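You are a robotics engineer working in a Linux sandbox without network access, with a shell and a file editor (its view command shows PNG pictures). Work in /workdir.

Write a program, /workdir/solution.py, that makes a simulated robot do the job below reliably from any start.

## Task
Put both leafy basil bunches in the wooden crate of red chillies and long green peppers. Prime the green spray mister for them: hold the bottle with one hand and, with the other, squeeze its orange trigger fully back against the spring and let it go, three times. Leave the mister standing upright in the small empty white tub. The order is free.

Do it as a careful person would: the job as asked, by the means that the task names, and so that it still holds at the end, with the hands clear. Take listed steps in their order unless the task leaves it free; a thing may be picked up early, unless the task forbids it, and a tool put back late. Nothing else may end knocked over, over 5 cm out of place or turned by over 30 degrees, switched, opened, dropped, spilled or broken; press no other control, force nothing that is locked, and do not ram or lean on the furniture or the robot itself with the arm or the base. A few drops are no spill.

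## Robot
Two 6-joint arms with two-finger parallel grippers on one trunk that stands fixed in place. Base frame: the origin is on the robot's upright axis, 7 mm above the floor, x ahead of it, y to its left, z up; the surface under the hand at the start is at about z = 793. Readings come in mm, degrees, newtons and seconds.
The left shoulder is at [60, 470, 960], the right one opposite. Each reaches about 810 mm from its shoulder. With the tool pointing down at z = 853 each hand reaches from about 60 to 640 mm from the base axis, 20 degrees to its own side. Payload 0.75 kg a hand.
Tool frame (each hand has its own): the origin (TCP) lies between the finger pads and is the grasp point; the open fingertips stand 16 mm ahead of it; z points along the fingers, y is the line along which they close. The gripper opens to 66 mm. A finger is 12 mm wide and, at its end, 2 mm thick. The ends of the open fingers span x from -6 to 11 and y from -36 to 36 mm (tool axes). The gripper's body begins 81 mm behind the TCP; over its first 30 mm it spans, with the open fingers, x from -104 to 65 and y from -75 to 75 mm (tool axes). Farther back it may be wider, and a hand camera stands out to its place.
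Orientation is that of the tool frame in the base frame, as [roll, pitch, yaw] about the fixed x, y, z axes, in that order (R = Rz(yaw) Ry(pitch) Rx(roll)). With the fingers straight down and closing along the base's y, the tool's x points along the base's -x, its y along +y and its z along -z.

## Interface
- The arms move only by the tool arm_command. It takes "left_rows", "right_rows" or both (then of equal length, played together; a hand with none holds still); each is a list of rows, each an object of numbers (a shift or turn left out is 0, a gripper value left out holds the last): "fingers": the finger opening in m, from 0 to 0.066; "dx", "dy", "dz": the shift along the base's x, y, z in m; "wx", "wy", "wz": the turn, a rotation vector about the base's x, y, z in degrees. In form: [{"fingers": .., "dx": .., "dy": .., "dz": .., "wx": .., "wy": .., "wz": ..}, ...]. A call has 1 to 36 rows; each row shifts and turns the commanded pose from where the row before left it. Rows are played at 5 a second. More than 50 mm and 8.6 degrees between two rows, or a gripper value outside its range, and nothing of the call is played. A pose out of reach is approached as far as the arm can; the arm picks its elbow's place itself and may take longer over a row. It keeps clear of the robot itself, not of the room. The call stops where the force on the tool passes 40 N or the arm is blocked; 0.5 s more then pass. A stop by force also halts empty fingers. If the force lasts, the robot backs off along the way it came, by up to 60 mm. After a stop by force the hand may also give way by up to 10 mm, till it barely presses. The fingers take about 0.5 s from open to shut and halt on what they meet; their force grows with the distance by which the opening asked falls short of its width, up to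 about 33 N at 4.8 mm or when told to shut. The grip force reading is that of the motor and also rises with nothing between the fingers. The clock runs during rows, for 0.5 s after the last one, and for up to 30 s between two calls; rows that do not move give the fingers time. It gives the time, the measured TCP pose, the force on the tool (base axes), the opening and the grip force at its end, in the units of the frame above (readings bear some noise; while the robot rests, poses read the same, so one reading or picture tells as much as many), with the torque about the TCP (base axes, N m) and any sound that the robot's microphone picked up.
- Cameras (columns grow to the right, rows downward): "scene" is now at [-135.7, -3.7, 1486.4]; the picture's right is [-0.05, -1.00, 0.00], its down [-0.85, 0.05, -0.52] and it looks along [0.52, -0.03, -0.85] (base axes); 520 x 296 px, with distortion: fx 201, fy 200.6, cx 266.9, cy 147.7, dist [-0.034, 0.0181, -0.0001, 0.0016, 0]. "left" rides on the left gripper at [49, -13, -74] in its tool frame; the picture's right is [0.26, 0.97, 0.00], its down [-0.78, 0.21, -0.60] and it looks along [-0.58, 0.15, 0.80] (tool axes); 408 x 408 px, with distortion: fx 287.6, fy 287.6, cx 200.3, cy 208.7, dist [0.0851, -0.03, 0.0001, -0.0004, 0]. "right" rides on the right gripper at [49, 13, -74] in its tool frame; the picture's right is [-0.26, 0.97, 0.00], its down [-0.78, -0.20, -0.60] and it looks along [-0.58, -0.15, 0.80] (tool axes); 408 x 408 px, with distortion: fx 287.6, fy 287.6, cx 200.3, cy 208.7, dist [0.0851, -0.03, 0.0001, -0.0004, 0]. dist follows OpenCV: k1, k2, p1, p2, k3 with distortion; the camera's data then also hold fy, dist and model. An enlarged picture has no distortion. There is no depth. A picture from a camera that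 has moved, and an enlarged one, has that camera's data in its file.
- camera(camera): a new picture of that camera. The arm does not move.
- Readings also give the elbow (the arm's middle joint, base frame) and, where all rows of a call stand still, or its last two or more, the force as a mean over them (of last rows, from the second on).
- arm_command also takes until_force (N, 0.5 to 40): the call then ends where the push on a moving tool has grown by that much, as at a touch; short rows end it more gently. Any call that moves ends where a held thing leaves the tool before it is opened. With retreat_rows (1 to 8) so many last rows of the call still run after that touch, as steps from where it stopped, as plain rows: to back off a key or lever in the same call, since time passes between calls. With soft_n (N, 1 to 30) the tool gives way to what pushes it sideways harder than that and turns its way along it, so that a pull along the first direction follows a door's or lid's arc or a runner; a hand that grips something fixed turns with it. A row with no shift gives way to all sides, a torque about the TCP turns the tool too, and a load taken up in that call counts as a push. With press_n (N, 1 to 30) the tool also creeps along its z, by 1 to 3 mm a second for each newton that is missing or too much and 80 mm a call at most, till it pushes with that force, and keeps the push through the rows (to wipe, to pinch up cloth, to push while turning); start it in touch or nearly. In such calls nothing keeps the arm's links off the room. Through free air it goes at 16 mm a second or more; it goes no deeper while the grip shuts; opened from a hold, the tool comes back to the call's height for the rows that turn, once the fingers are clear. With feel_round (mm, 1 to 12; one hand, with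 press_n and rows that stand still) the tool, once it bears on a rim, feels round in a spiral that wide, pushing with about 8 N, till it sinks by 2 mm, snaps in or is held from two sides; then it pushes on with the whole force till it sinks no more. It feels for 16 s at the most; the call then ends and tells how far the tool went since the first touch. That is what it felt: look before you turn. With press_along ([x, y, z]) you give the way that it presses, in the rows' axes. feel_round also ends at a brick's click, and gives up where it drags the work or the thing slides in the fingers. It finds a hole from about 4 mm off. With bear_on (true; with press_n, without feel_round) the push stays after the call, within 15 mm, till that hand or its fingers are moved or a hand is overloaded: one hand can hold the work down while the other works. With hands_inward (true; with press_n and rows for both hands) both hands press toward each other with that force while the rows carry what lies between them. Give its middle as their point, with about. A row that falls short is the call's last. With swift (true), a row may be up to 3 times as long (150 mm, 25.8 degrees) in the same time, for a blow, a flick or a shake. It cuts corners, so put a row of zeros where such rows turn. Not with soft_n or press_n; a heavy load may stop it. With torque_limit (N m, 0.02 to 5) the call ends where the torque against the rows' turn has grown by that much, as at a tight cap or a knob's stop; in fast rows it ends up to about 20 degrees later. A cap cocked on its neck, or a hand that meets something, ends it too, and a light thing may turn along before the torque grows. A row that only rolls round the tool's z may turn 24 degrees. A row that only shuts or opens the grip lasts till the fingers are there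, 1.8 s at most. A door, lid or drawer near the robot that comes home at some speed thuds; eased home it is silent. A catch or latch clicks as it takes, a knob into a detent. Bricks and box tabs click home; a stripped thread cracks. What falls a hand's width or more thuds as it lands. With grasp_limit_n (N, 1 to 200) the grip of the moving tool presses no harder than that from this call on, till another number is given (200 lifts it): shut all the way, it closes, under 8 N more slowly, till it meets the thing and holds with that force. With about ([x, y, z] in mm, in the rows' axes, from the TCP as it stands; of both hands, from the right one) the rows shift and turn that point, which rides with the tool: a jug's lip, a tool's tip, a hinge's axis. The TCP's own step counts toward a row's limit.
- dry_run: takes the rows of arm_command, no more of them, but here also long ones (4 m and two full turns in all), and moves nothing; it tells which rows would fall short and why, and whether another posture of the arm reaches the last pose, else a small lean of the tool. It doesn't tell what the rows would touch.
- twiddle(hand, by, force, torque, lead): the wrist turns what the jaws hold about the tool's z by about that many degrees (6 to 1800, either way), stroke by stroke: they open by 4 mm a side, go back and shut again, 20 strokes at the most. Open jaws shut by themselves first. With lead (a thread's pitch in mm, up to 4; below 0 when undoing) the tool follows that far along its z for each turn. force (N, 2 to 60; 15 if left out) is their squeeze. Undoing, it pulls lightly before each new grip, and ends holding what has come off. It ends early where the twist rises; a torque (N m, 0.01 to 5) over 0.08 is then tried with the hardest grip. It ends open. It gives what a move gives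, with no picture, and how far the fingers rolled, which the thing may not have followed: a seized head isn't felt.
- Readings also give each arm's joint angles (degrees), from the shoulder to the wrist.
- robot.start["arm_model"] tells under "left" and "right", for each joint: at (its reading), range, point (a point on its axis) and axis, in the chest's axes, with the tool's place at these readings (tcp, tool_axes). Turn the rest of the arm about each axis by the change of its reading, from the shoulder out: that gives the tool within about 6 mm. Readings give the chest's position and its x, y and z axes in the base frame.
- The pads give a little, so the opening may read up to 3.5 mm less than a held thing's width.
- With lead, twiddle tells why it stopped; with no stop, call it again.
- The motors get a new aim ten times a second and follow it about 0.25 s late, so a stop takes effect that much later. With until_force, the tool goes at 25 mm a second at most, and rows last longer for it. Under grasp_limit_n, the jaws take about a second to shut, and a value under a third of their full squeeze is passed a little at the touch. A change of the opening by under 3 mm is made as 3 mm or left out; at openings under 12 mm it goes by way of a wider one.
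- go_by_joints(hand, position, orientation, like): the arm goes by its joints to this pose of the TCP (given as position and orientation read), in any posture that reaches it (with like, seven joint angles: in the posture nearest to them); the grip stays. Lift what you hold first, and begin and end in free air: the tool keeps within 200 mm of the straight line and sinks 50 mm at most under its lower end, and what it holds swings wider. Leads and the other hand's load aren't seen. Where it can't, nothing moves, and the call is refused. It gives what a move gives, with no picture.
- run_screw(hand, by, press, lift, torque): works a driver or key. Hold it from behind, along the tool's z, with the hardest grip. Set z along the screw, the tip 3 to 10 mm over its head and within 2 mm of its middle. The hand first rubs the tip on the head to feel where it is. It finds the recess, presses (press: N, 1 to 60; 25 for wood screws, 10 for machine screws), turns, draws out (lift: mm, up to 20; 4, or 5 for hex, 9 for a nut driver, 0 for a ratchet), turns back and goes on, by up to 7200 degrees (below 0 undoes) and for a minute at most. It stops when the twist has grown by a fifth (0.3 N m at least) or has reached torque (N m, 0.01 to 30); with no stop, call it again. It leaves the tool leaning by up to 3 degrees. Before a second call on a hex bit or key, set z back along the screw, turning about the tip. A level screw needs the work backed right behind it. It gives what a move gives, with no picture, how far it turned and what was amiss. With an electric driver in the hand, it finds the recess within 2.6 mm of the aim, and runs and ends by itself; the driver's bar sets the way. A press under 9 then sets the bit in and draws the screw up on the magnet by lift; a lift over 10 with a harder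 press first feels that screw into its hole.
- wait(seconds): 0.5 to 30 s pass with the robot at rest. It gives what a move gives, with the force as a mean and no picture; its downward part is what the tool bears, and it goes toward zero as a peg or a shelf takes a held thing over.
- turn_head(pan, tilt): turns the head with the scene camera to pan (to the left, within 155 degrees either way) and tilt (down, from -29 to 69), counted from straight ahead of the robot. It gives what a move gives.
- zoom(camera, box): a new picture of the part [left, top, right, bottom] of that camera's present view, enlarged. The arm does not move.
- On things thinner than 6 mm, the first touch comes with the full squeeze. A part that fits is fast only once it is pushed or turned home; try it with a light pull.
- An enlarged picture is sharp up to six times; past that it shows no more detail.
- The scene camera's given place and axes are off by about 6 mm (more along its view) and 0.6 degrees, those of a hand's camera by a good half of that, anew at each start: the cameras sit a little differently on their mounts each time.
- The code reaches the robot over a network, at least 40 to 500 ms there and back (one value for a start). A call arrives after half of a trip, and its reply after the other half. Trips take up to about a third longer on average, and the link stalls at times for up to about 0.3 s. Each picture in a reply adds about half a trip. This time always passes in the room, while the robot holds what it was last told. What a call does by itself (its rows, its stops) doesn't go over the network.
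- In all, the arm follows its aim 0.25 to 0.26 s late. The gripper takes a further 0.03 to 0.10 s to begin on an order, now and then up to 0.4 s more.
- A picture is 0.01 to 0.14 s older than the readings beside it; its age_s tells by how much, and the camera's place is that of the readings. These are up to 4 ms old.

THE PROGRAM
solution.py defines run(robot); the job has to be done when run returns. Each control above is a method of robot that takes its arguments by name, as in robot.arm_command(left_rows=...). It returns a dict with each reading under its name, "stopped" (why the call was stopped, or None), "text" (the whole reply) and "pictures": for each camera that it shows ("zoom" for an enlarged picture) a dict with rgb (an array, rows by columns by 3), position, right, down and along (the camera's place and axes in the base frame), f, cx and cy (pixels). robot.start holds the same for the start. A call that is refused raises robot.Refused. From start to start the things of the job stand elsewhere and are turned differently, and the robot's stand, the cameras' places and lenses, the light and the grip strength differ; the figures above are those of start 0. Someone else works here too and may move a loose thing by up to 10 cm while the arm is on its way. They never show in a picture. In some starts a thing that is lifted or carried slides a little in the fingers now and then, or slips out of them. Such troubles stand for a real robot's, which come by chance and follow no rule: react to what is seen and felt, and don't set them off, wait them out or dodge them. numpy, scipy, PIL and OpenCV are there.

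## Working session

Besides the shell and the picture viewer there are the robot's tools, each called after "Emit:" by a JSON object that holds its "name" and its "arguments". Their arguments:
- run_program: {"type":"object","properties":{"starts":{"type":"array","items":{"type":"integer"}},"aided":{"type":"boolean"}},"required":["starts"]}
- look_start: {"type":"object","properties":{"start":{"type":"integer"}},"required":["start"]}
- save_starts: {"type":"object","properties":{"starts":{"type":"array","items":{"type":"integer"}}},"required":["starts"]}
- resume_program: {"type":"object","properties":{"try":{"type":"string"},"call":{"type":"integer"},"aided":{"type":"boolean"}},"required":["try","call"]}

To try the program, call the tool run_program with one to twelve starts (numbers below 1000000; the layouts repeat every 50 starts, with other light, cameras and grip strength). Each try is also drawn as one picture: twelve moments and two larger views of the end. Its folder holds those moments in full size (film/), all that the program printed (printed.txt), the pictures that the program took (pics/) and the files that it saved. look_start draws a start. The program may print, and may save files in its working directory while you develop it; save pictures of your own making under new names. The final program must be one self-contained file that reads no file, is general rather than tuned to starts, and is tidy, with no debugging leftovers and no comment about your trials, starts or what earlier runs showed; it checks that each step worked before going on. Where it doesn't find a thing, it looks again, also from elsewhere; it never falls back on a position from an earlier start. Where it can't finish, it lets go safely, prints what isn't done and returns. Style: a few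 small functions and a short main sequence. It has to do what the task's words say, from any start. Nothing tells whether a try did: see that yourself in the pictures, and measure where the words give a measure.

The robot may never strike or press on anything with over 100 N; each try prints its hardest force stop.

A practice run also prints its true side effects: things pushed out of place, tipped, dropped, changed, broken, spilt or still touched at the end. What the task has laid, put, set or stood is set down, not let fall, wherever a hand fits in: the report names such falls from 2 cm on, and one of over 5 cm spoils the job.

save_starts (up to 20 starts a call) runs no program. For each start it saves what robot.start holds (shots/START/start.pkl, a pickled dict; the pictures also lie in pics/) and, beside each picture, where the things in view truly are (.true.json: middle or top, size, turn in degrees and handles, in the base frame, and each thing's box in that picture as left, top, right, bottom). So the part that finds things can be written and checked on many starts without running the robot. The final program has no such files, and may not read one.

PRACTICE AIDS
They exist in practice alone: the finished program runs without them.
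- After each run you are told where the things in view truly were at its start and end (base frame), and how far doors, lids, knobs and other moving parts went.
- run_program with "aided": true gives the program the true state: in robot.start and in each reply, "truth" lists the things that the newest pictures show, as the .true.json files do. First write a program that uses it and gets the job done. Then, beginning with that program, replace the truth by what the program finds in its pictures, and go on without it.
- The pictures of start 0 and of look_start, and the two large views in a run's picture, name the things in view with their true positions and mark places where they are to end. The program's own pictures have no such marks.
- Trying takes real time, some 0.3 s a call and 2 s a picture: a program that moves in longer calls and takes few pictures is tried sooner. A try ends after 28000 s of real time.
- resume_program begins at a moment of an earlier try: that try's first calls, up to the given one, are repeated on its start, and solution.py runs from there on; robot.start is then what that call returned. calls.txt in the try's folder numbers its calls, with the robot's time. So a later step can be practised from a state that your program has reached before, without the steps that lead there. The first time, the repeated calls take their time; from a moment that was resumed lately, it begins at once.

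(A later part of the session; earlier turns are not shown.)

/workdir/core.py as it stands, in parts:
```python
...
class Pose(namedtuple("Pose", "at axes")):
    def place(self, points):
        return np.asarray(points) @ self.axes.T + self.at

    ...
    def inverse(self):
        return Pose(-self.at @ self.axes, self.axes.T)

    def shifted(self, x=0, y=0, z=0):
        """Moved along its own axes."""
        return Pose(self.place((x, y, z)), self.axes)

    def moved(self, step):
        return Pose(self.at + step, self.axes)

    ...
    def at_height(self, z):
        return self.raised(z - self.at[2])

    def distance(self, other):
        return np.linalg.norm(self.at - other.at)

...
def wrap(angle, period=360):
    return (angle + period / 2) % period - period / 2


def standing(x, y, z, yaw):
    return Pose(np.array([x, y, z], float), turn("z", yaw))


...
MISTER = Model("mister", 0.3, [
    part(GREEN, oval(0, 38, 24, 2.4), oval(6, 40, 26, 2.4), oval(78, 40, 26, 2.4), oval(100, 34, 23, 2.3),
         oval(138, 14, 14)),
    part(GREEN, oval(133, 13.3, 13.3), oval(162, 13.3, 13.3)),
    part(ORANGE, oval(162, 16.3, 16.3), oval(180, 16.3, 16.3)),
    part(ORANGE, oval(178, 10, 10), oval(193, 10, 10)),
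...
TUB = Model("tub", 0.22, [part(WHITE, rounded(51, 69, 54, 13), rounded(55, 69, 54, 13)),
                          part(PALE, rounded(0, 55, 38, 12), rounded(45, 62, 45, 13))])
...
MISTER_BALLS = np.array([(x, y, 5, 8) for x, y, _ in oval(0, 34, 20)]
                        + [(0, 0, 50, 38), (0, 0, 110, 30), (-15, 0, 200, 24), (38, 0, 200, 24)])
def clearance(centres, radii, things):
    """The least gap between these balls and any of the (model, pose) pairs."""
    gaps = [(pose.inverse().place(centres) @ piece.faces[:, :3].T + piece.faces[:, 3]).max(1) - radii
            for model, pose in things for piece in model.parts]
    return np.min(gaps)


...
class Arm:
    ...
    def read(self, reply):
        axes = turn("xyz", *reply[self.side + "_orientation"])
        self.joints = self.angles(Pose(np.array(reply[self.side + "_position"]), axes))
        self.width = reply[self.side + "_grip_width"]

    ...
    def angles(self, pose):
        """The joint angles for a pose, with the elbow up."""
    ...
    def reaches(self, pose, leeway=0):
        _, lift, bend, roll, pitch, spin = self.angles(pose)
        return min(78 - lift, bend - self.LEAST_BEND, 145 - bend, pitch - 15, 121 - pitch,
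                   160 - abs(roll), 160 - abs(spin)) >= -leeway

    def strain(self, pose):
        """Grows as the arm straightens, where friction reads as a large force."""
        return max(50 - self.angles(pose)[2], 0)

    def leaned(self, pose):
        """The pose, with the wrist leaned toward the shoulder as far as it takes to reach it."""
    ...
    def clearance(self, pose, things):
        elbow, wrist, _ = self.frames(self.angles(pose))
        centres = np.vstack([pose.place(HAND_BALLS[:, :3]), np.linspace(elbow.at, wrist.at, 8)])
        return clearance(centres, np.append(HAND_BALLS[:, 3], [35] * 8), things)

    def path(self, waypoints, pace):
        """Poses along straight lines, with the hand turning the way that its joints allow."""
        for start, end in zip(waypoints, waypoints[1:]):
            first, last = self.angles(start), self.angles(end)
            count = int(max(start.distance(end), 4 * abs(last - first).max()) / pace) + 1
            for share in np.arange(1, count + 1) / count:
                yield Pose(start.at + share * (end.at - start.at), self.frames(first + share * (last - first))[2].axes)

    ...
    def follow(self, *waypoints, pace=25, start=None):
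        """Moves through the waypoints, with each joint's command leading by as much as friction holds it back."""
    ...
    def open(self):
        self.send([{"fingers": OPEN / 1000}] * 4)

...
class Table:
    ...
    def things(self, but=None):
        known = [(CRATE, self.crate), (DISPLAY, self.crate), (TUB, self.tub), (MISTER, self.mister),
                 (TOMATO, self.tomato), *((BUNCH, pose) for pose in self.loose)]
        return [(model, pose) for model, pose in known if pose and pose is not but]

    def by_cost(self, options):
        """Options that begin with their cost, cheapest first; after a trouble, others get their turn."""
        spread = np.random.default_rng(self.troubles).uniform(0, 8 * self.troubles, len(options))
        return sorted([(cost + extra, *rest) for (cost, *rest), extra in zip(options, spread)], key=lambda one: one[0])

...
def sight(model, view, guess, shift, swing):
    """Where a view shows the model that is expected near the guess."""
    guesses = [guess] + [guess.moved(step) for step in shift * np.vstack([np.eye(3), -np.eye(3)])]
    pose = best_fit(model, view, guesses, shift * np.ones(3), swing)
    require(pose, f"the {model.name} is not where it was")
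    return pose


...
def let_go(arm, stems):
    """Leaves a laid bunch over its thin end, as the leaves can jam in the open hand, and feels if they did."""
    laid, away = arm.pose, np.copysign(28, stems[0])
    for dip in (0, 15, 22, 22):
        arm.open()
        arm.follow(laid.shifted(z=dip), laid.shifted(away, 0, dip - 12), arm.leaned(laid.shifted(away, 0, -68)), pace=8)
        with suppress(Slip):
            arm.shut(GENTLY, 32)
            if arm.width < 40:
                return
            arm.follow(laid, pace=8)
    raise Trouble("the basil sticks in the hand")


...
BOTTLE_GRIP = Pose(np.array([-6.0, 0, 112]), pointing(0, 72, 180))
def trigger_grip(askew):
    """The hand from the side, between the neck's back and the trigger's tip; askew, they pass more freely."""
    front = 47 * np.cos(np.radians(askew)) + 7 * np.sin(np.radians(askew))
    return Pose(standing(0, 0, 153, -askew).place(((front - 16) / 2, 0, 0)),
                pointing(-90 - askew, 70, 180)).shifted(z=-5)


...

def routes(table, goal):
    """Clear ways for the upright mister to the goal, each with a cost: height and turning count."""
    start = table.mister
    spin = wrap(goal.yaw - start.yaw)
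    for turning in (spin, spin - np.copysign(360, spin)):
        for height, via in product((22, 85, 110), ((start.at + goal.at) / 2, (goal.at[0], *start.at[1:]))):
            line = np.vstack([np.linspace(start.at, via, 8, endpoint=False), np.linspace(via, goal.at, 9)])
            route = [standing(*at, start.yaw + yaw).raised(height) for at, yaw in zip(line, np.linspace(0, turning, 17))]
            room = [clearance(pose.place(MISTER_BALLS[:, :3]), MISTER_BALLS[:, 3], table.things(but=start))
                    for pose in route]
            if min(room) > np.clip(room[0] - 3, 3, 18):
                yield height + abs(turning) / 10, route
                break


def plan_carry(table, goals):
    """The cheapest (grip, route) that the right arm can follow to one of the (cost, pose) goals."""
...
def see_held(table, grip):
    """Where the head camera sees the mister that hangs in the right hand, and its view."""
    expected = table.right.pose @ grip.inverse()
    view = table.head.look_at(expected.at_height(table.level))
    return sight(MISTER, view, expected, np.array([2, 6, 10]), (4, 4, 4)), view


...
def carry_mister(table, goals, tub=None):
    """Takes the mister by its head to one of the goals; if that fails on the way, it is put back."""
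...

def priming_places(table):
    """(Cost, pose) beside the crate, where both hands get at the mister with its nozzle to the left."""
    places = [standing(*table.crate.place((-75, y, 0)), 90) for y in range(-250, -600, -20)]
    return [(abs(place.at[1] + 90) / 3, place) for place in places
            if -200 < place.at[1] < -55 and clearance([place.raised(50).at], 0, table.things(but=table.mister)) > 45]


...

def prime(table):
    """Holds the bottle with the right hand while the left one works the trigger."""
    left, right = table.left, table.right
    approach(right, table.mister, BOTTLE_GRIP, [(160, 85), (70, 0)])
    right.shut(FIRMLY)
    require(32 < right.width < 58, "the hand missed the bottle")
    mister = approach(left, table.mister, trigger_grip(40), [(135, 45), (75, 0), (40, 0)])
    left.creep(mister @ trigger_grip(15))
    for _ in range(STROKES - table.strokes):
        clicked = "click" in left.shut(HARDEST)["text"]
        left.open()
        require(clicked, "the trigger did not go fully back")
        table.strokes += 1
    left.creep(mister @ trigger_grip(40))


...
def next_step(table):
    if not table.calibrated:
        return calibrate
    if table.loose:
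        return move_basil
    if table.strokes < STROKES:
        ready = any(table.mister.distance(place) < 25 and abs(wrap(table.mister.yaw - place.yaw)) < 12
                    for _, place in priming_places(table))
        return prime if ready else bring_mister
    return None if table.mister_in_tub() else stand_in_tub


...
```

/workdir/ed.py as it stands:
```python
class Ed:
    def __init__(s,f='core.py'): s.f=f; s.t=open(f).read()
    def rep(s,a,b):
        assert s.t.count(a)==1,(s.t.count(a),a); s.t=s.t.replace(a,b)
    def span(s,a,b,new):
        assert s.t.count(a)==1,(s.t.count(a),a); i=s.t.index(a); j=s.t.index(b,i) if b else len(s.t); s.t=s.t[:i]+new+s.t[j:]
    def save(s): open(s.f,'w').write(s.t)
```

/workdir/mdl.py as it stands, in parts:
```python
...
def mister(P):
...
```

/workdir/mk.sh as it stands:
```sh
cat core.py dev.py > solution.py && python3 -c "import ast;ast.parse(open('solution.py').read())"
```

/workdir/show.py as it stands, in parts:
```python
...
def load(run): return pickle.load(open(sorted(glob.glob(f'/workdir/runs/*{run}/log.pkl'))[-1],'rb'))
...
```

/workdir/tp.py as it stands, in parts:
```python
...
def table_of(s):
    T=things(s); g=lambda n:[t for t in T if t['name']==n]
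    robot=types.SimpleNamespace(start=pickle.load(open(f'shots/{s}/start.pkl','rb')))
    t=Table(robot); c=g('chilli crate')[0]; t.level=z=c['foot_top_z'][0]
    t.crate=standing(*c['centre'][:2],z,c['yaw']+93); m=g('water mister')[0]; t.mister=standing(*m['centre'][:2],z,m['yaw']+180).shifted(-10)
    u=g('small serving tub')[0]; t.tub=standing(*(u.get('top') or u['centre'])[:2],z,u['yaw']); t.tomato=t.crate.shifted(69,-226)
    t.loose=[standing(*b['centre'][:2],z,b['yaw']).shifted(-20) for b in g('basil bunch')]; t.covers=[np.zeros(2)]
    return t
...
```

```bash
cd /workdir && cp core.py core_v4.py
cat > tm.py <<'E'
"""offline: mister plans on truth layouts (optionally with tub / mister displaced)"""
import sys,core
from tp import *
def plan(t,step):
    got={}
    core.carry_mister=lambda table,goals,tub=None: got.update(n=len(goals)) or got.update(p=core.plan_carry(table,goals))
    try: step(t)
    except Trouble as e: return None,'FAIL(%s goals)'%got.get('n')
    g,r=got['p']; e=r[-1].at_height(t.level)
    return e,'L%.0f h%.0f to %s %.0f b%.0f/%.0f'%(180-g.tilt,max(p.at[2] for p in r)-t.level,e.at[:2],e.yaw,t.right.angles(r[0]@g)[2],t.right.angles(r[-1]@g)[2])
def prime_ok(t):
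    o=[]
    for arm,g,offs in (t.right,BOTTLE_GRIP,[(160,85),(70,0),(0,0)]),(t.left,trigger_grip(40),[(135,45),(75,0),(0,0)]),(t.left,trigger_grip(15),[(0,0)]):
        P=[(t.mister@g).shifted(x=h,z=-b) for b,h in offs]
        o.append('%s%.0f b%.0f'%('' if all(arm.reaches(p) for p in P) else 'X' if all(arm.reaches(p,12) for p in P) else 'XXX',min(arm.clearance(p,t.things(but=t.mister)) for p in P),arm.angles(P[-1])[2]))
    return ' '.join(o)
if __name__=='__main__':
  seed=int(sys.argv[1]) if sys.argv[1:] else 0
  for s in range(40):
    t=table_of(s); t.loose=[]; rng=np.random.default_rng(seed*100+s); what=''
    while seed:
        what=rng.choice(['tub','mister']); a=rng.uniform(0,7); d=rng.uniform(30,100)*np.array([np.cos(a),np.sin(a),0]); old=getattr(t,what); setattr(t,what,old.moved(d))
        loc=t.crate.inverse().place(getattr(t,what).at)
        if -100<loc[0]<100 and clearance(t.mister.place(MISTER_BALLS[:,:3]),MISTER_BALLS[:,3],t.things(but=t.mister))>5 and clearance(t.tub.place(TUB.parts[0].corners),0,t.things(but=t.tub))>0: break
        setattr(t,what,old)
    e,a=plan(t,core.bring_mister); b=c=''
    if e: t.mister=e; b=prime_ok(t); c=plan(t,core.stand_in_tub)[1]
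    print(s,what,a,'|',b,'|',c)
E
time python3 tm.py
```

```text
0  L0 h22 to [307. -80.] 90 b80/58 | 51 b117 18 b88 53 b71 | L15 h85 to [ 455. -172.] 88 b60/44
1  L0 h22 to [384. -92.] 90 b62/41 | 43 b104 43 b78 81 b61 | L30 h85 to [ 540. -250.] -6 b60/54
2  L0 h22 to [328. -95.] 90 b70/55 | 49 b116 71 b82 91 b64 | L45 h85 to [467. -88.] 87 b84/54
3  L0 h22 to [344. -83.] 90 b71/51 | 51 b111 13 b85 50 b68 | L15 h85 to [ 507. -192.] 8 b54/38
4  L0 h22 to [314. -86.] 90 b78/55 | 51 b117 18 b86 57 b68 | L30 h85 to [ 463. -151.] 91 b72/47
5  L0 h22 to [391. -94.] 90 b64/42 | 49 b103 52 b77 91 b60 | L60 h85 to [532. -68.] 83 b86/50
6  L0 h22 to [296. -99.] 90 b100/62 | 49 b122 18 b83 53 b65 | L0 h85 to [ 440. -252.] 88 b47/48
7  L0 h22 to [312. -88.] 90 b95/59 | 31 b118 20 b86 54 b68 | L0 h85 to [ 441. -237.] 85 b45/49
8  L0 h85 to [337. -89.] 90 b67/33 | 25 b113 84 b83 91 b66 | L15 h85 to [ 445. -145.] 31 b53/45
9  L0 h22 to [333. -82.] 90 b83/50 | 51 b113 74 b85 99 b69 | L45 h85 to [ 505. -112.] 86 b82/46
10  L0 h22 to [ 359. -102.] 90 b63/53 | 50 b110 88 b78 91 b61 | L45 h85 to [506. -85.] 83 b82/46
11  L0 h22 to [393. -99.] 90 b45/42 | 49 b103 58 b75 91 b58 | L60 h85 to [528. -53.] 84 b85/47
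12  L0 h22 to [348. -87.] 90 b81/52 | 49 b111 91 b83 91 b67 | L45 h85 to [495. -58.] 78 b83/49
13  L0 h22 to [339. -89.] 90 b61/52 | 49 b113 74 b83 91 b66 | L45 h85 to [ 480. -103.] 87 b82/53
14  L0 h22 to [362. -94.] 90 b49/46 | 45 b109 46 b79 82 b62 | L30 h85 to [ 502. -154.] 85 b64/36
15  L0 h22 to [ 342. -100.] 90 b47/53 | 56 b113 91 b80 91 b62 | L60 h85 to [505. -28.] 1 b94/43
16  L0 h22 to [314. -81.] 90 b96/54 | 63 b116 21 b87 55 b70 | L0 h85 to [ 468. -321.] 84 b37/50
17  L0 h22 to [299. -91.] 90 b103/62 | 51 b120 12 b86 50 b68 | L0 h85 to [ 450. -235.] 91 b48/46
18  L0 h22 to [348. -89.] 90 b65/49 | 51 b111 34 b82 71 b65 | L45 h85 to [ 506. -133.] 94 b80/41
19  L0 h22 to [300. -84.] 90 b103/60 | 51 b119 14 b88 51 b70 | L15 h85 to [ 450. -170.] 90 b63/45
20  L0 h22 to [287. -85.] 90 b104/61 | 46 b122 10 b88 48 b70 | L0 h85 to [ 441. -230.] 71 b46/44
21  L0 h22 to [374. -96.] 90 b47/45 | 34 b107 50 b78 83 b61 | L45 h85 to [ 522. -182.] -20 b76/52
22  L0 h22 to [312. -84.] 90 b81/56 | 51 b117 12 b87 50 b69 | L15 h85 to [ 461. -188.] 91 b58/41
23  L0 h22 to [ 445. -116.] 90 b56/31 | 49 b93 54 b63 91 b44 | L60 h85 to [588. -78.] 2 b77/43
24  L0 h22 to [391. -87.] 90 b30/38 | 49 b102 86 b78 91 b62 | L60 h85 to [529. -88.] 87 b84/49
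25  L0 h22 to [345. -97.] 90 b73/53 | 51 b113 84 b80 91 b63 | L60 h85 to [509. -53.] 86 b93/50
26  L0 h22 to [ 302. -128.] 90 b86/70 | 45 b124 20 b75 54 b54 | L0 h85 to [ 442. -283.] 87 b57/56
27  L0 h22 to [ 281. -107.] 90 b96/67 | 51 b126 12 b82 50 b63 | L0 h85 to [ 433. -251.] 91 b53/51
28  L0 h22 to [ 402. -109.] 90 b59/42 | 49 b102 49 b71 91 b53 | L60 h85 to [539. -82.] 84 b84/48
29  L0 h22 to [324. -86.] 90 b96/55 | 38 b115 8 b85 46 b68 | L0 h85 to [ 476. -248.] 8 b39/37
30  L0 h22 to [351. -87.] 90 b80/48 | 43 b110 46 b82 82 b66 | L30 h85 to [ 489. -147.] 85 b66/41
31  FAIL(0 goals) |  | 
32  L0 h22 to [328. -93.] 90 b70/58 | 48 b116 16 b83 52 b66 | L15 h85 to [ 470. -183.] 88 b60/41
33  L0 h22 to [323. -97.] 90 b85/57 | 51 b117 76 b82 99 b64 | L30 h85 to [ 485. -185.] 93 b73/44
34  L0 h22 to [281. -99.] 90 b101/65 | 51 b125 12 b84 50 b65 | L0 h85 to [ 446. -226.] 94 b51/41
35  L0 h22 to [345. -95.] 90 b77/52 | 49 b112 82 b81 91 b64 | L60 h85 to [478. -33.] 94 b93/48
36  L15 h22 to [367. -82.] 90 b49/59 | 49 b106 49 b82 89 b66 | L60 h85 to [509. -74.] 96 b87/41
37  L0 h22 to [339. -99.] 90 b74/56 | 49 b114 81 b81 91 b63 | L30 h85 to [ 480. -120.] 84 b72/43
38  L0 h22 to [ 369. -173.] 90 b68/65 | 49 b115 91 b53 X91 b21 | L30 h85 to [ 493. -123.] 2 b75/40
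39  L0 h22 to [301. -86.] 90 b108/60 | 32 b119 14 b87 51 b70 | L0 h85 to [ 430. -259.] 95 b45/55
real	0m8.672s
user	0m8.756s
sys	0m0.176s
```

```bash
cd /workdir && cat > e1.py <<'E'
from ed import Ed
e=Ed()
e.rep('''        arm.follow(laid.shifted(z=dip), laid.shifted(away, 0, dip - 12), arm.leaned(laid.shifted(away, 0, -68)), pace=8)
''','''        steps = [(0, 0, dip), (away, 0, dip - 12), (away, 0, -68)]
        arm.follow(*(arm.leaned(laid.shifted(*step)) for step in steps), pace=8)
''')
e.rep('''    return sight(MISTER, view, expected, np.array([2, 6, 10]), (4, 4, 4)), view
''','''    half_hidden = MISTER._replace(least_score=0.15)
    return sight(half_hidden, view, expected, np.array([2, 6, 10]), (4, 4, 4)), view
''')
e.rep('''            room = [clearance(pose.place(MISTER_BALLS[:, :3]), MISTER_BALLS[:, 3], table.things(but=start))
                    for pose in route]
''','''            room = [mister_room(table, pose) for pose in route]
''')
e.rep('''def routes(table, goal):
''','''def mister_room(table, pose):
    return clearance(pose.place(MISTER_BALLS[:, :3]), MISTER_BALLS[:, 3], table.things(but=table.mister))


def routes(table, goal):
''')
e.span('def priming_places(table):','def prime(table):','''def priming_cost(table, mister):
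    """How awkward it is for the two hands to get at the mister in this pose."""
    grips = [(table.right, mister @ BOTTLE_GRIP), *((table.left, mister @ trigger_grip(askew)) for askew in (15, 40))]
    if abs(wrap(mister.yaw - 90)) > 25 or not all(arm.reaches(grip) for arm, grip in grips):
        return np.inf
    room = min(arm.clearance(grip, table.things(but=table.mister)) for arm, grip in grips)
    return max(arm.strain(grip) for arm, grip in grips) + max(20 - room, 0) ** 2 / 8


def bring_mister(table):
    """Stands the mister beside the crate with its nozzle to the left, where both hands get at it."""
    goals = []
    for x, y, askew in product((-90, -70, -40, 0, 40), range(-240, -600, -20), (0, -15, 15)):
        place = standing(*table.crate.place((x, y, 0)), 90 + askew)
        if mister_room(table, place) > 20 and (cost := priming_cost(table, place)) < 20:
            goals.append((2 * cost + abs(place.at[1] + 90) / 3 + abs(x + 70) / 2 + abs(askew), place))
    carry_mister(table, table.by_cost(goals)[:30])


''')
e.rep('''        ready = any(table.mister.distance(place) < 25 and abs(wrap(table.mister.yaw - place.yaw)) < 12
                    for _, place in priming_places(table))
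        return prime if ready else bring_mister
''','''        return prime if priming_cost(table, table.mister) < 35 else bring_mister
''')
e.save()
E
python3 e1.py && python3 - <<'E'
import re
t=open('/workdir/tm.py').read()
t=t.replace("e,a=plan(t,core.bring_mister); b=c=''","what+=' pc%.0f'%priming_cost(t,t.mister); e,a=plan(t,core.bring_mister); b=c=''").replace("b=prime_ok(t);","b=prime_ok(t)+' pc%.0f'%priming_cost(t,e);")
open('/workdir/tm.py','w').write(t)
E
time python3 tm.py
```

```text
0  pcinf L0 h22 to [ 313. -110.] 90 b80/65 | 48 b120 32 b80 71 b61 pc0 | L15 h85 to [ 455. -172.] 88 b66/44
1  pcinf L0 h22 to [ 389. -102.] 90 b62/43 | 40 b104 53 b74 84 b57 pc0 | L30 h85 to [ 540. -250.] -6 b61/54
2  pcinf L0 h22 to [333. -85.] 90 b70/51 | 49 b113 66 b84 91 b67 pc0 | L45 h85 to [467. -88.] 87 b82/54
3  pcinf L0 h22 to [350. -92.] 90 b71/53 | 51 b111 23 b82 60 b65 pc0 | L15 h85 to [ 507. -192.] 8 b55/38
4  pcinf L0 h22 to [320. -96.] 90 b78/56 | 49 b117 28 b83 67 b64 pc0 | L30 h85 to [ 463. -151.] 91 b72/47
5  pcinf L0 h22 to [ 397. -104.] 90 b64/44 | 49 b103 50 b73 91 b56 pc0 | L60 h85 to [532. -68.] 83 b86/50
6  pcinf L0 h22 to [281. -90.] 90 b100/62 | 53 b123 33 b87 66 b68 pc0 | L0 h85 to [ 440. -252.] 88 b47/48
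7  pcinf L0 h22 to [317. -98.] 90 b95/61 | 26 b118 15 b83 49 b65 pc4 | L0 h85 to [ 441. -237.] 85 b47/49
8  pcinf L0 h22 to [319. -61.] 90 b79/46 | 26 b113 72 b92 91 b76 pc0 | L15 h85 to [ 445. -145.] 31 b49/45
9  pcinf L0 h22 to [338. -92.] 90 b83/52 | 51 b113 69 b82 94 b65 pc0 | L45 h85 to [ 505. -112.] 86 b82/46
10  pcinf L0 h22 to [365. -92.] 90 b63/49 | 49 b108 79 b80 91 b63 pc0 | L45 h85 to [506. -85.] 83 b80/46
11  pcinf L0 h22 to [ 400. -109.] 90 b45/43 | 49 b103 68 b71 91 b54 pc0 | L60 h85 to [528. -53.] 84 b85/47
12  pcinf L0 h22 to [353. -97.] 90 b81/54 | 49 b111 91 b80 91 b63 pc0 | L45 h85 to [495. -58.] 78 b83/49
13  pcinf L0 h22 to [344. -99.] 90 b61/54 | 49 b113 69 b80 91 b62 pc0 | L45 h85 to [ 480. -103.] 87 b83/53
14  pcinf L0 h22 to [ 366. -104.] 90 b49/48 | 43 b109 56 b76 84 b58 pc0 | L30 h85 to [ 502. -154.] 85 b65/36
15  pcinf L0 h22 to [348. -90.] 90 b47/49 | 49 b111 91 b82 91 b65 pc0 | L60 h85 to [505. -28.] 1 b92/43
16  pcinf L0 h22 to [319. -91.] 90 b96/56 | 59 b117 16 b84 50 b67 pc2 | L0 h85 to [ 468. -321.] 84 b40/50
17  pcinf L0 h22 to [283. -82.] 90 b103/63 | 51 b122 27 b89 65 b72 pc0 | L0 h85 to [ 450. -235.] 91 b49/46
18  pcinf L0 h22 to [354. -98.] 90 b65/50 | 51 b111 44 b79 81 b62 pc0 | L45 h85 to [ 506. -133.] 94 b80/41
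19  pcinf L0 h22 to [ 307. -113.] 90 b103/67 | 49 b122 29 b79 69 b60 pc0 | L15 h85 to [ 450. -170.] 90 b68/45
20  pcinf L0 h22 to [ 295. -115.] 90 b104/67 | 41 b124 26 b79 65 b59 pc0 | L0 h85 to [ 441. -230.] 71 b53/44
21  pcinf L0 h22 to [ 378. -106.] 90 b47/47 | 34 b107 60 b74 84 b56 pc0 | L45 h85 to [ 522. -182.] -20 b77/52
22  pcinf L0 h22 to [298. -95.] 90 b81/61 | 51 b121 27 b85 65 b66 pc0 | L15 h85 to [ 461. -188.] 91 b63/41
23  pcinf L0 h22 to [ 428. -108.] 90 b56/35 | 51 b96 69 b68 91 b50 pc0 | L60 h85 to [588. -78.] 2 b80/43
24  pcinf L0 h22 to [395. -98.] 90 b30/41 | 49 b103 91 b75 91 b58 pc0 | L60 h85 to [529. -88.] 87 b85/49
25  pcinf L0 h22 to [349. -87.] 90 b73/49 | 51 b111 74 b83 91 b66 pc0 | L60 h85 to [509. -53.] 86 b91/50
26  pcinf L0 h22 to [ 307. -118.] 90 b86/67 | 40 b122 15 b78 49 b58 pc4 | L0 h85 to [ 442. -283.] 87 b54/56
27  pcinf L0 h22 to [265. -98.] 90 b96/67 | 51 b127 27 b86 65 b66 pc0 | L0 h85 to [ 433. -251.] 91 b53/51
28  pcinf L0 h22 to [405. -98.] 90 b59/37 | 49 b100 44 b74 91 b57 pc0 | L60 h85 to [539. -82.] 84 b82/48
29  pcinf L0 h22 to [311. -98.] 90 b96/61 | 51 b119 21 b83 61 b65 pc0 | L0 h85 to [ 476. -248.] 8 b46/37
30  pcinf L0 h22 to [355. -97.] 90 b80/50 | 41 b111 56 b79 84 b62 pc0 | L30 h85 to [ 489. -147.] 85 b67/41
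31  pcinf L15 h22 to [329. -25.] 90 b82/54 | 24 b105 15 b100 57 b86 pc3 | L30 h85 to [ 458. -117.] 4 b59/53
32  pcinf L0 h22 to [ 334. -123.] 90 b70/64 | 43 b118 31 b74 70 b54 pc0 | L15 h85 to [ 470. -183.] 88 b65/41
33  pcinf L0 h22 to [328. -87.] 90 b85/53 | 51 b114 71 b85 89 b67 pc0 | L30 h85 to [ 485. -185.] 93 b70/44
34  pcinf L0 h22 to [265. -91.] 90 b101/65 | 61 b126 27 b88 65 b69 pc0 | L0 h85 to [ 446. -226.] 94 b51/41
35  pcinf L0 h22 to [349. -84.] 90 b77/48 | 49 b110 72 b83 91 b67 pc0 | L60 h85 to [478. -33.] 94 b91/48
36  pcinf L15 h22 to [373. -91.] 90 b49/59 | 49 b106 44 b79 91 b62 pc0 | L60 h85 to [509. -74.] 96 b87/41
37  pcinf L0 h22 to [344. -89.] 90 b74/52 | 49 b112 76 b83 91 b66 pc0 | L30 h85 to [ 480. -120.] 84 b70/43
38  pcinf L0 h22 to [ 355. -102.] 90 b68/51 | 49 b111 91 b78 91 b60 pc0 | L30 h85 to [ 493. -123.] 2 b67/40
39  pcinf L0 h22 to [287. -96.] 90 b108/65 | 47 b123 29 b85 66 b67 pc0 | L0 h85 to [ 430. -259.] 95 b51/55
real	0m19.120s
user	0m19.233s
sys	0m0.146s
```

```bash
cd /workdir && sed -i 's|abs(x + 70) / 2 + abs(askew)|abs(x + 65) + abs(askew)|; s|table.mister) < 35 else|table.mister) < 30 else|' core.py && for k in 1 2 3 4; do python3 tm.py $k > /tmp/tm$k.txt & [ $((k%2)) = 0 ] && wait; done; cat /tmp/tm?.txt | grep -E "FAIL|X|pc[0-9]+ L|pc1[0-9]|h110" 
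```

```text
7 tub pcinf L0 h85 to [297. -98.] 75 b84/51 | 23 b129 8 b90 49 b79 pc17 | L0 h85 to [ 377. -250.] 85 b51/68
18 tub pcinf FAIL(0 goals) |  | 
30 tub pcinf FAIL(0 goals) |  | 
23 tub pcinf L45 h85 to [429.  53.] 75 b69/41 | 12 b81 8 b104 18 b103 pc17 | L45 h85 to [514. -57.] 2 b41/38
24 tub pcinf L15 h85 to [ 372. -157.] 90 b40/33 | 49 b113 91 b59 91 b34 pc16 | L45 h85 to [ 495. -104.] 99 b85/36
30 tub pcinf FAIL(0 goals) |  | 
39 tub pcinf FAIL(0 goals) |  | 
13 tub pcinf FAIL(0 goals) |  | 
31 tub pcinf FAIL(0 goals) |  | 
6 tub pcinf FAIL(0 goals) |  | 
10 tub pcinf FAIL(0 goals) |  | 
17 tub pcinf L0 h85 to [ 284. -102.] 75 b91/54 | 21 b131 8 b90 43 b78 pc17 | L0 h85 to [ 364. -224.] 91 b54/66
```

```bash
cd /workdir && cat > mvd.py <<'E'
"""what jumped between two consecutive views although no hand was near"""
import pickle,glob,sys,numpy as np
for f in sorted(glob.glob('runs/%s_*/log.pkl'%(sys.argv[1] if sys.argv[1:] else '*'))):
    L=pickle.load(open(f,'rb')); V=L['views'] if isinstance(L,dict) and 'views' in L else []
    o=[]
    for a,b in zip(V,V[1:]):
        for k in ('small serving tub top','water mister','basil bunch112','basil bunch113'):
            if k in a[3] and k in b[3]:
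                p,q=(np.array(x[3][k].get('top') or x[3][k]['centre']) for x in (a,b))
                low=[m for m in L['moves'] if a[0]<=m[0]<=b[0] and m[11]<62]
                if np.linalg.norm(p-q)>12 and not low: o.append((k[:5]+k[-3:],b[0],(q-p).round().astype(int).tolist()))
    if o: print(f[5:-8],o[:3])
E
python3 mvd.py 0[123][0-9] | cut -c1-170
```

```text
011_start23 [('smalltop', 194, [15, 3, 0]), ('waterter', 194, [53, 46, -105])]
011_start26 [('smalltop', 206, [-164, 192, 0]), ('waterter', 206, [-254, 177, -184])]
013_start1 [('basil113', 38, [29, -9, 0])]
013_start10 [('basil112', 85, [-15, -73, 0])]
013_start19 [('basil112', 802, [-17, -425, 316]), ('basil112', 812, [-37, 442, -318])]
013_start8 [('basil113', 38, [-11, -57, 0])]
013_start9 [('basil113', 37, [-12, 47, 0])]
019_start20 [('basil112', 87, [5, -78, 0])]
019_start33 [('basil113', 37, [23, 20, 0])]
019_start9 [('basil113', 37, [43, -19, 0])]
020_start14 [('basil112', 130, [-1, -285, -44]), ('basil112', 135, [-48, -52, -167]), ('basil112', 142, [38, 336, 213])]
020_start16 [('basil113', 37, [-20, -53, 0])]
020_start3 [('basil113', 37, [28, -10, 0]), ('basil112', 109, [-1, -285, -51]), ('basil112', 115, [140, -214, -151])]
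025_start0 [('basil113', 38, [27, -13, 0])]
025_start11 [('basil113', 37, [49, -18, 0])]
025_start14 [('basil112', 118, [-6, -292, -41]), ('basil112', 124, [-56, 48, -163]), ('basil112', 127, [15, -38, -46])]
025_start2 [('basil112', 68, [22, 59, 0])]
037_start1 [('basil113', 37, [-1, 38, 0])]
037_start14 [('basil113', 37, [0, 30, 0])]
037_start25 [('basil112', 62, [22, -51, 0]), ('basil112', 68, [12, -30, 0])]
037_start30 [('basil113', 38, [30, -5, 0])]
037_start31 [('basil113', 37, [-23, 33, 0])]
```

```bash
cd /workdir && cat > /tmp/x.py <<'E'
import sys; sys.path.insert(0,'/workdir')
from tp import *
for seed,s in (1,18),(1,30),(2,30),(2,39),(3,13),(3,31),(4,6),(4,10):
    t=table_of(s); t.loose=[]; rng=np.random.default_rng(seed*100+s)
    while seed:
        what=rng.choice(['tub','mister']); a=rng.uniform(0,7); d=rng.uniform(30,100)*np.array([np.cos(a),np.sin(a),0]); old=getattr(t,what); setattr(t,what,old.moved(d))
        loc=t.crate.inverse().place(getattr(t,what).at)
        if -100<loc[0]<100 and clearance(t.mister.place(MISTER_BALLS[:,:3]),MISTER_BALLS[:,3],t.things(but=t.mister))>5 and clearance(t.tub.place(TUB.parts[0].corners),0,t.things(but=t.tub))>0: break
        setattr(t,what,old)
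    R=[]
    for x,y,a in product(range(-90,90,15),range(-220,-600,-10),(0,-10,10,-20,20)):
        p=standing(*t.crate.place((x,y,0)),90+a); r=mister_room(t,p)
        if r>12: R.append((round(priming_cost(t,p)) if np.isfinite(priming_cost(t,p)) else 999,x,y,a,round(r)))
    print(s,what,t.tub.at,t.crate.inverse().place(t.tub.at),sorted(R)[:5])
E
python3 /tmp/x.py
```

```text
18 tub [ 415. -126.  807.] [ -13. -395.    0.] [(17, -90, -280, -10, 18), (17, -90, -270, -10, 26), (17, -90, -260, -10, 35), (17, -90, -250, -10, 32), (17, -90, -240, -10, 22)]
30 tub [ 410. -123.  807.] [ -15. -384.    0.] [(45, -90, -240, -10, 21), (47, -90, -250, -10, 31), (50, -90, -260, -10, 25), (52, -90, -270, -10, 16), (81, -60, -230, -20, 12)]
30 tub [ 417. -121.  807.] [  -8. -382.    0.] [(18, -90, -240, -10, 21), (20, -90, -250, -10, 31), (21, -90, -260, -10, 26), (23, -90, -270, -10, 18), (44, -60, -230, -20, 12)]
39 tub [ 341. -235.  795.] [ -43. -421.    0.] [(24, -90, -300, -20, 16), (26, -90, -290, -20, 26), (27, -90, -280, -20, 36), (28, -90, -270, -20, 44), (30, -90, -260, -20, 43)]
13 tub [ 396. -112.  803.] [ -18. -413.    0.] [(17, -75, -230, -20, 12), (34, -90, -250, -10, 31), (36, -90, -260, -10, 41), (38, -90, -270, -10, 40), (41, -90, -280, -10, 31)]
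31 tub [422. -85. 794.] [  -8. -396.    0.] [(17, -90, -290, -10, 15), (17, -90, -280, -10, 25), (17, -90, -270, -10, 34), (17, -90, -260, -10, 42), (17, -90, -250, -10, 32)]
6 tub [ 345. -279.  807.] [ -30. -431.    0.] [(17, -90, -310, -20, 15), (17, -90, -300, -20, 25), (17, -90, -290, -20, 35), (17, -90, -280, -20, 44), (17, -90, -270, -20, 53)]
10 tub [447. -87. 794.] [  12. -409.    0.] [(0, -90, -490, -10, 13), (0, -90, -360, -10, 12), (0, -90, -350, -10, 13), (0, -90, -340, -10, 13), (0, -90, -330, -10, 16)]
```

```bash
cd /workdir && python3 - <<'E'
from ed import Ed
e=Ed()
e.rep("range(-240, -600, -20), (0, -15, 15)):","range(-240, -600, -20), range(-20, 21, 10)):")
e.rep("> 20 and (cost := priming_cost(table, place)) < 20:","> 20 and (cost := priming_cost(table, place)) < 28:")
e.rep("table.mister) < 30 else","table.mister) < 35 else")
e.save()
E
for k in 1 2 3 4; do python3 tm.py $k > /tmp/tm$k.txt & [ $((k%2)) = 0 ] && wait; done; cat /tmp/tm?.txt | grep -E "FAIL|X"; python3 tm.py | cut -d'|' -f1,2 | sed 's/pcinf//' | paste - - | cut -c1-170; sh mk.sh
```

```text
30 tub pcinf FAIL(0 goals) |  | 
13 tub pcinf FAIL(0 goals) |  | 
0   L0 h22 to [ 313. -110.] 90 b80/65 | 48 b120 32 b80 71 b61 pc0 	1   L0 h22 to [ 389. -102.] 90 b62/43 | 40 b104 53 b74 84 b57 pc0 
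2   L0 h22 to [333. -85.] 90 b70/51 | 49 b113 66 b84 91 b67 pc0 	3   L0 h22 to [350. -92.] 90 b71/53 | 51 b111 23 b82 60 b65 pc0 
4   L0 h22 to [320. -96.] 90 b78/56 | 49 b117 28 b83 67 b64 pc0 	5   L0 h22 to [ 397. -104.] 90 b64/44 | 49 b103 50 b73 91 b56 pc0 
6   L0 h22 to [301. -89.] 100 b100/59 | 11 b113 30 b80 57 b56 pc0 	7   L0 h22 to [317. -98.] 90 b95/61 | 26 b118 15 b83 49 b65 pc4 
8   L0 h22 to [319. -61.] 90 b79/46 | 26 b113 72 b92 91 b76 pc0 	9   L0 h22 to [338. -92.] 90 b83/52 | 51 b113 69 b82 94 b65 pc0 
10   L0 h22 to [365. -92.] 90 b63/49 | 49 b108 79 b80 91 b63 pc0 	11   L0 h22 to [ 400. -109.] 90 b45/43 | 49 b103 68 b71 91 b54 pc0 
12   L0 h22 to [353. -97.] 90 b81/54 | 49 b111 91 b80 91 b63 pc0 	13   L0 h22 to [344. -99.] 90 b61/54 | 49 b113 69 b80 91 b62 pc0 
14   L0 h22 to [ 366. -104.] 90 b49/48 | 43 b109 56 b76 84 b58 pc0 	15   L0 h22 to [348. -90.] 90 b47/49 | 49 b111 91 b82 91 b65 pc0 
16   L0 h22 to [319. -91.] 90 b96/56 | 59 b117 16 b84 50 b67 pc2 	17   L0 h22 to [303. -80.] 100 b103/59 | 21 b112 25 b83 55 b60 pc0 
18   L0 h22 to [354. -98.] 90 b65/50 | 51 b111 44 b79 81 b62 pc0 	19   L0 h22 to [ 307. -113.] 90 b103/67 | 49 b122 29 b79 69 b60 pc0 
20   L0 h22 to [ 295. -115.] 90 b104/67 | 41 b124 26 b79 65 b59 pc0 	21   L0 h22 to [ 378. -106.] 90 b47/47 | 34 b107 60 b74 84 b56 pc0 
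22   L0 h22 to [318. -93.] 100 b81/57 | 28 b110 25 b78 55 b54 pc0 	23   L15 h22 to [446. -86.] 90 b64/41 | 49 b90 49 b71 84 b56 pc0 
24   L0 h22 to [395. -98.] 90 b30/41 | 49 b103 91 b75 91 b58 pc0 	25   L0 h22 to [349. -87.] 90 b73/49 | 51 b111 74 b83 91 b66 pc0 
26   L0 h22 to [ 307. -118.] 90 b86/67 | 40 b122 15 b78 49 b58 pc4 	27   L0 h22 to [285. -96.] 100 b96/64 | 22 b117 25 b79 55 b54 pc0 
28   L0 h22 to [405. -98.] 90 b59/37 | 49 b100 44 b74 91 b57 pc0 	29   L0 h22 to [311. -98.] 90 b96/61 | 51 b119 21 b83 61 b65 pc0 
30   L0 h22 to [355. -97.] 90 b80/50 | 41 b111 56 b79 84 b62 pc0 	31   L15 h22 to [329. -25.] 90 b82/54 | 24 b105 15 b100 57 b86 pc3 
32   L0 h22 to [ 334. -123.] 90 b70/64 | 43 b118 31 b74 70 b54 pc0 	33   L0 h22 to [328. -87.] 90 b85/53 | 51 b114 71 b85 89 b67 pc0 
34   L0 h22 to [285. -89.] 100 b101/62 | 38 b116 25 b81 55 b57 pc0 	35   L0 h22 to [349. -84.] 90 b77/48 | 49 b110 72 b83 91 b67 pc0 
36   L15 h22 to [373. -91.] 90 b49/59 | 49 b106 44 b79 91 b62 pc0 	37   L0 h22 to [344. -89.] 90 b74/52 | 49 b112 76 b83 91 b66 pc0 
38   L0 h22 to [ 355. -102.] 90 b68/51 | 49 b111 91 b78 91 b60 pc0 	39   L0 h22 to [287. -96.] 90 b108/65 | 47 b123 29 b85 66 b67 pc0 
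```

```bash
cd /workdir && sed -i 's/range(-240, -600, -20), range(-20, 21, 10)):/range(-240, -600, -20), (0, 10, 20)):/; s/(x, y, 0)), 90 + askew)/(x, y, 0)), 90 - askew)/; s/abs(x + 65) + abs(askew)/abs(x + 65) + askew/; s/abs(wrap(mister.yaw - 90)) > 25/abs(wrap(mister.yaw - 82)) > 20/' core.py && sh mk.sh && python3 tm.py | grep -cE "FAIL|X"
```

```text
0
```

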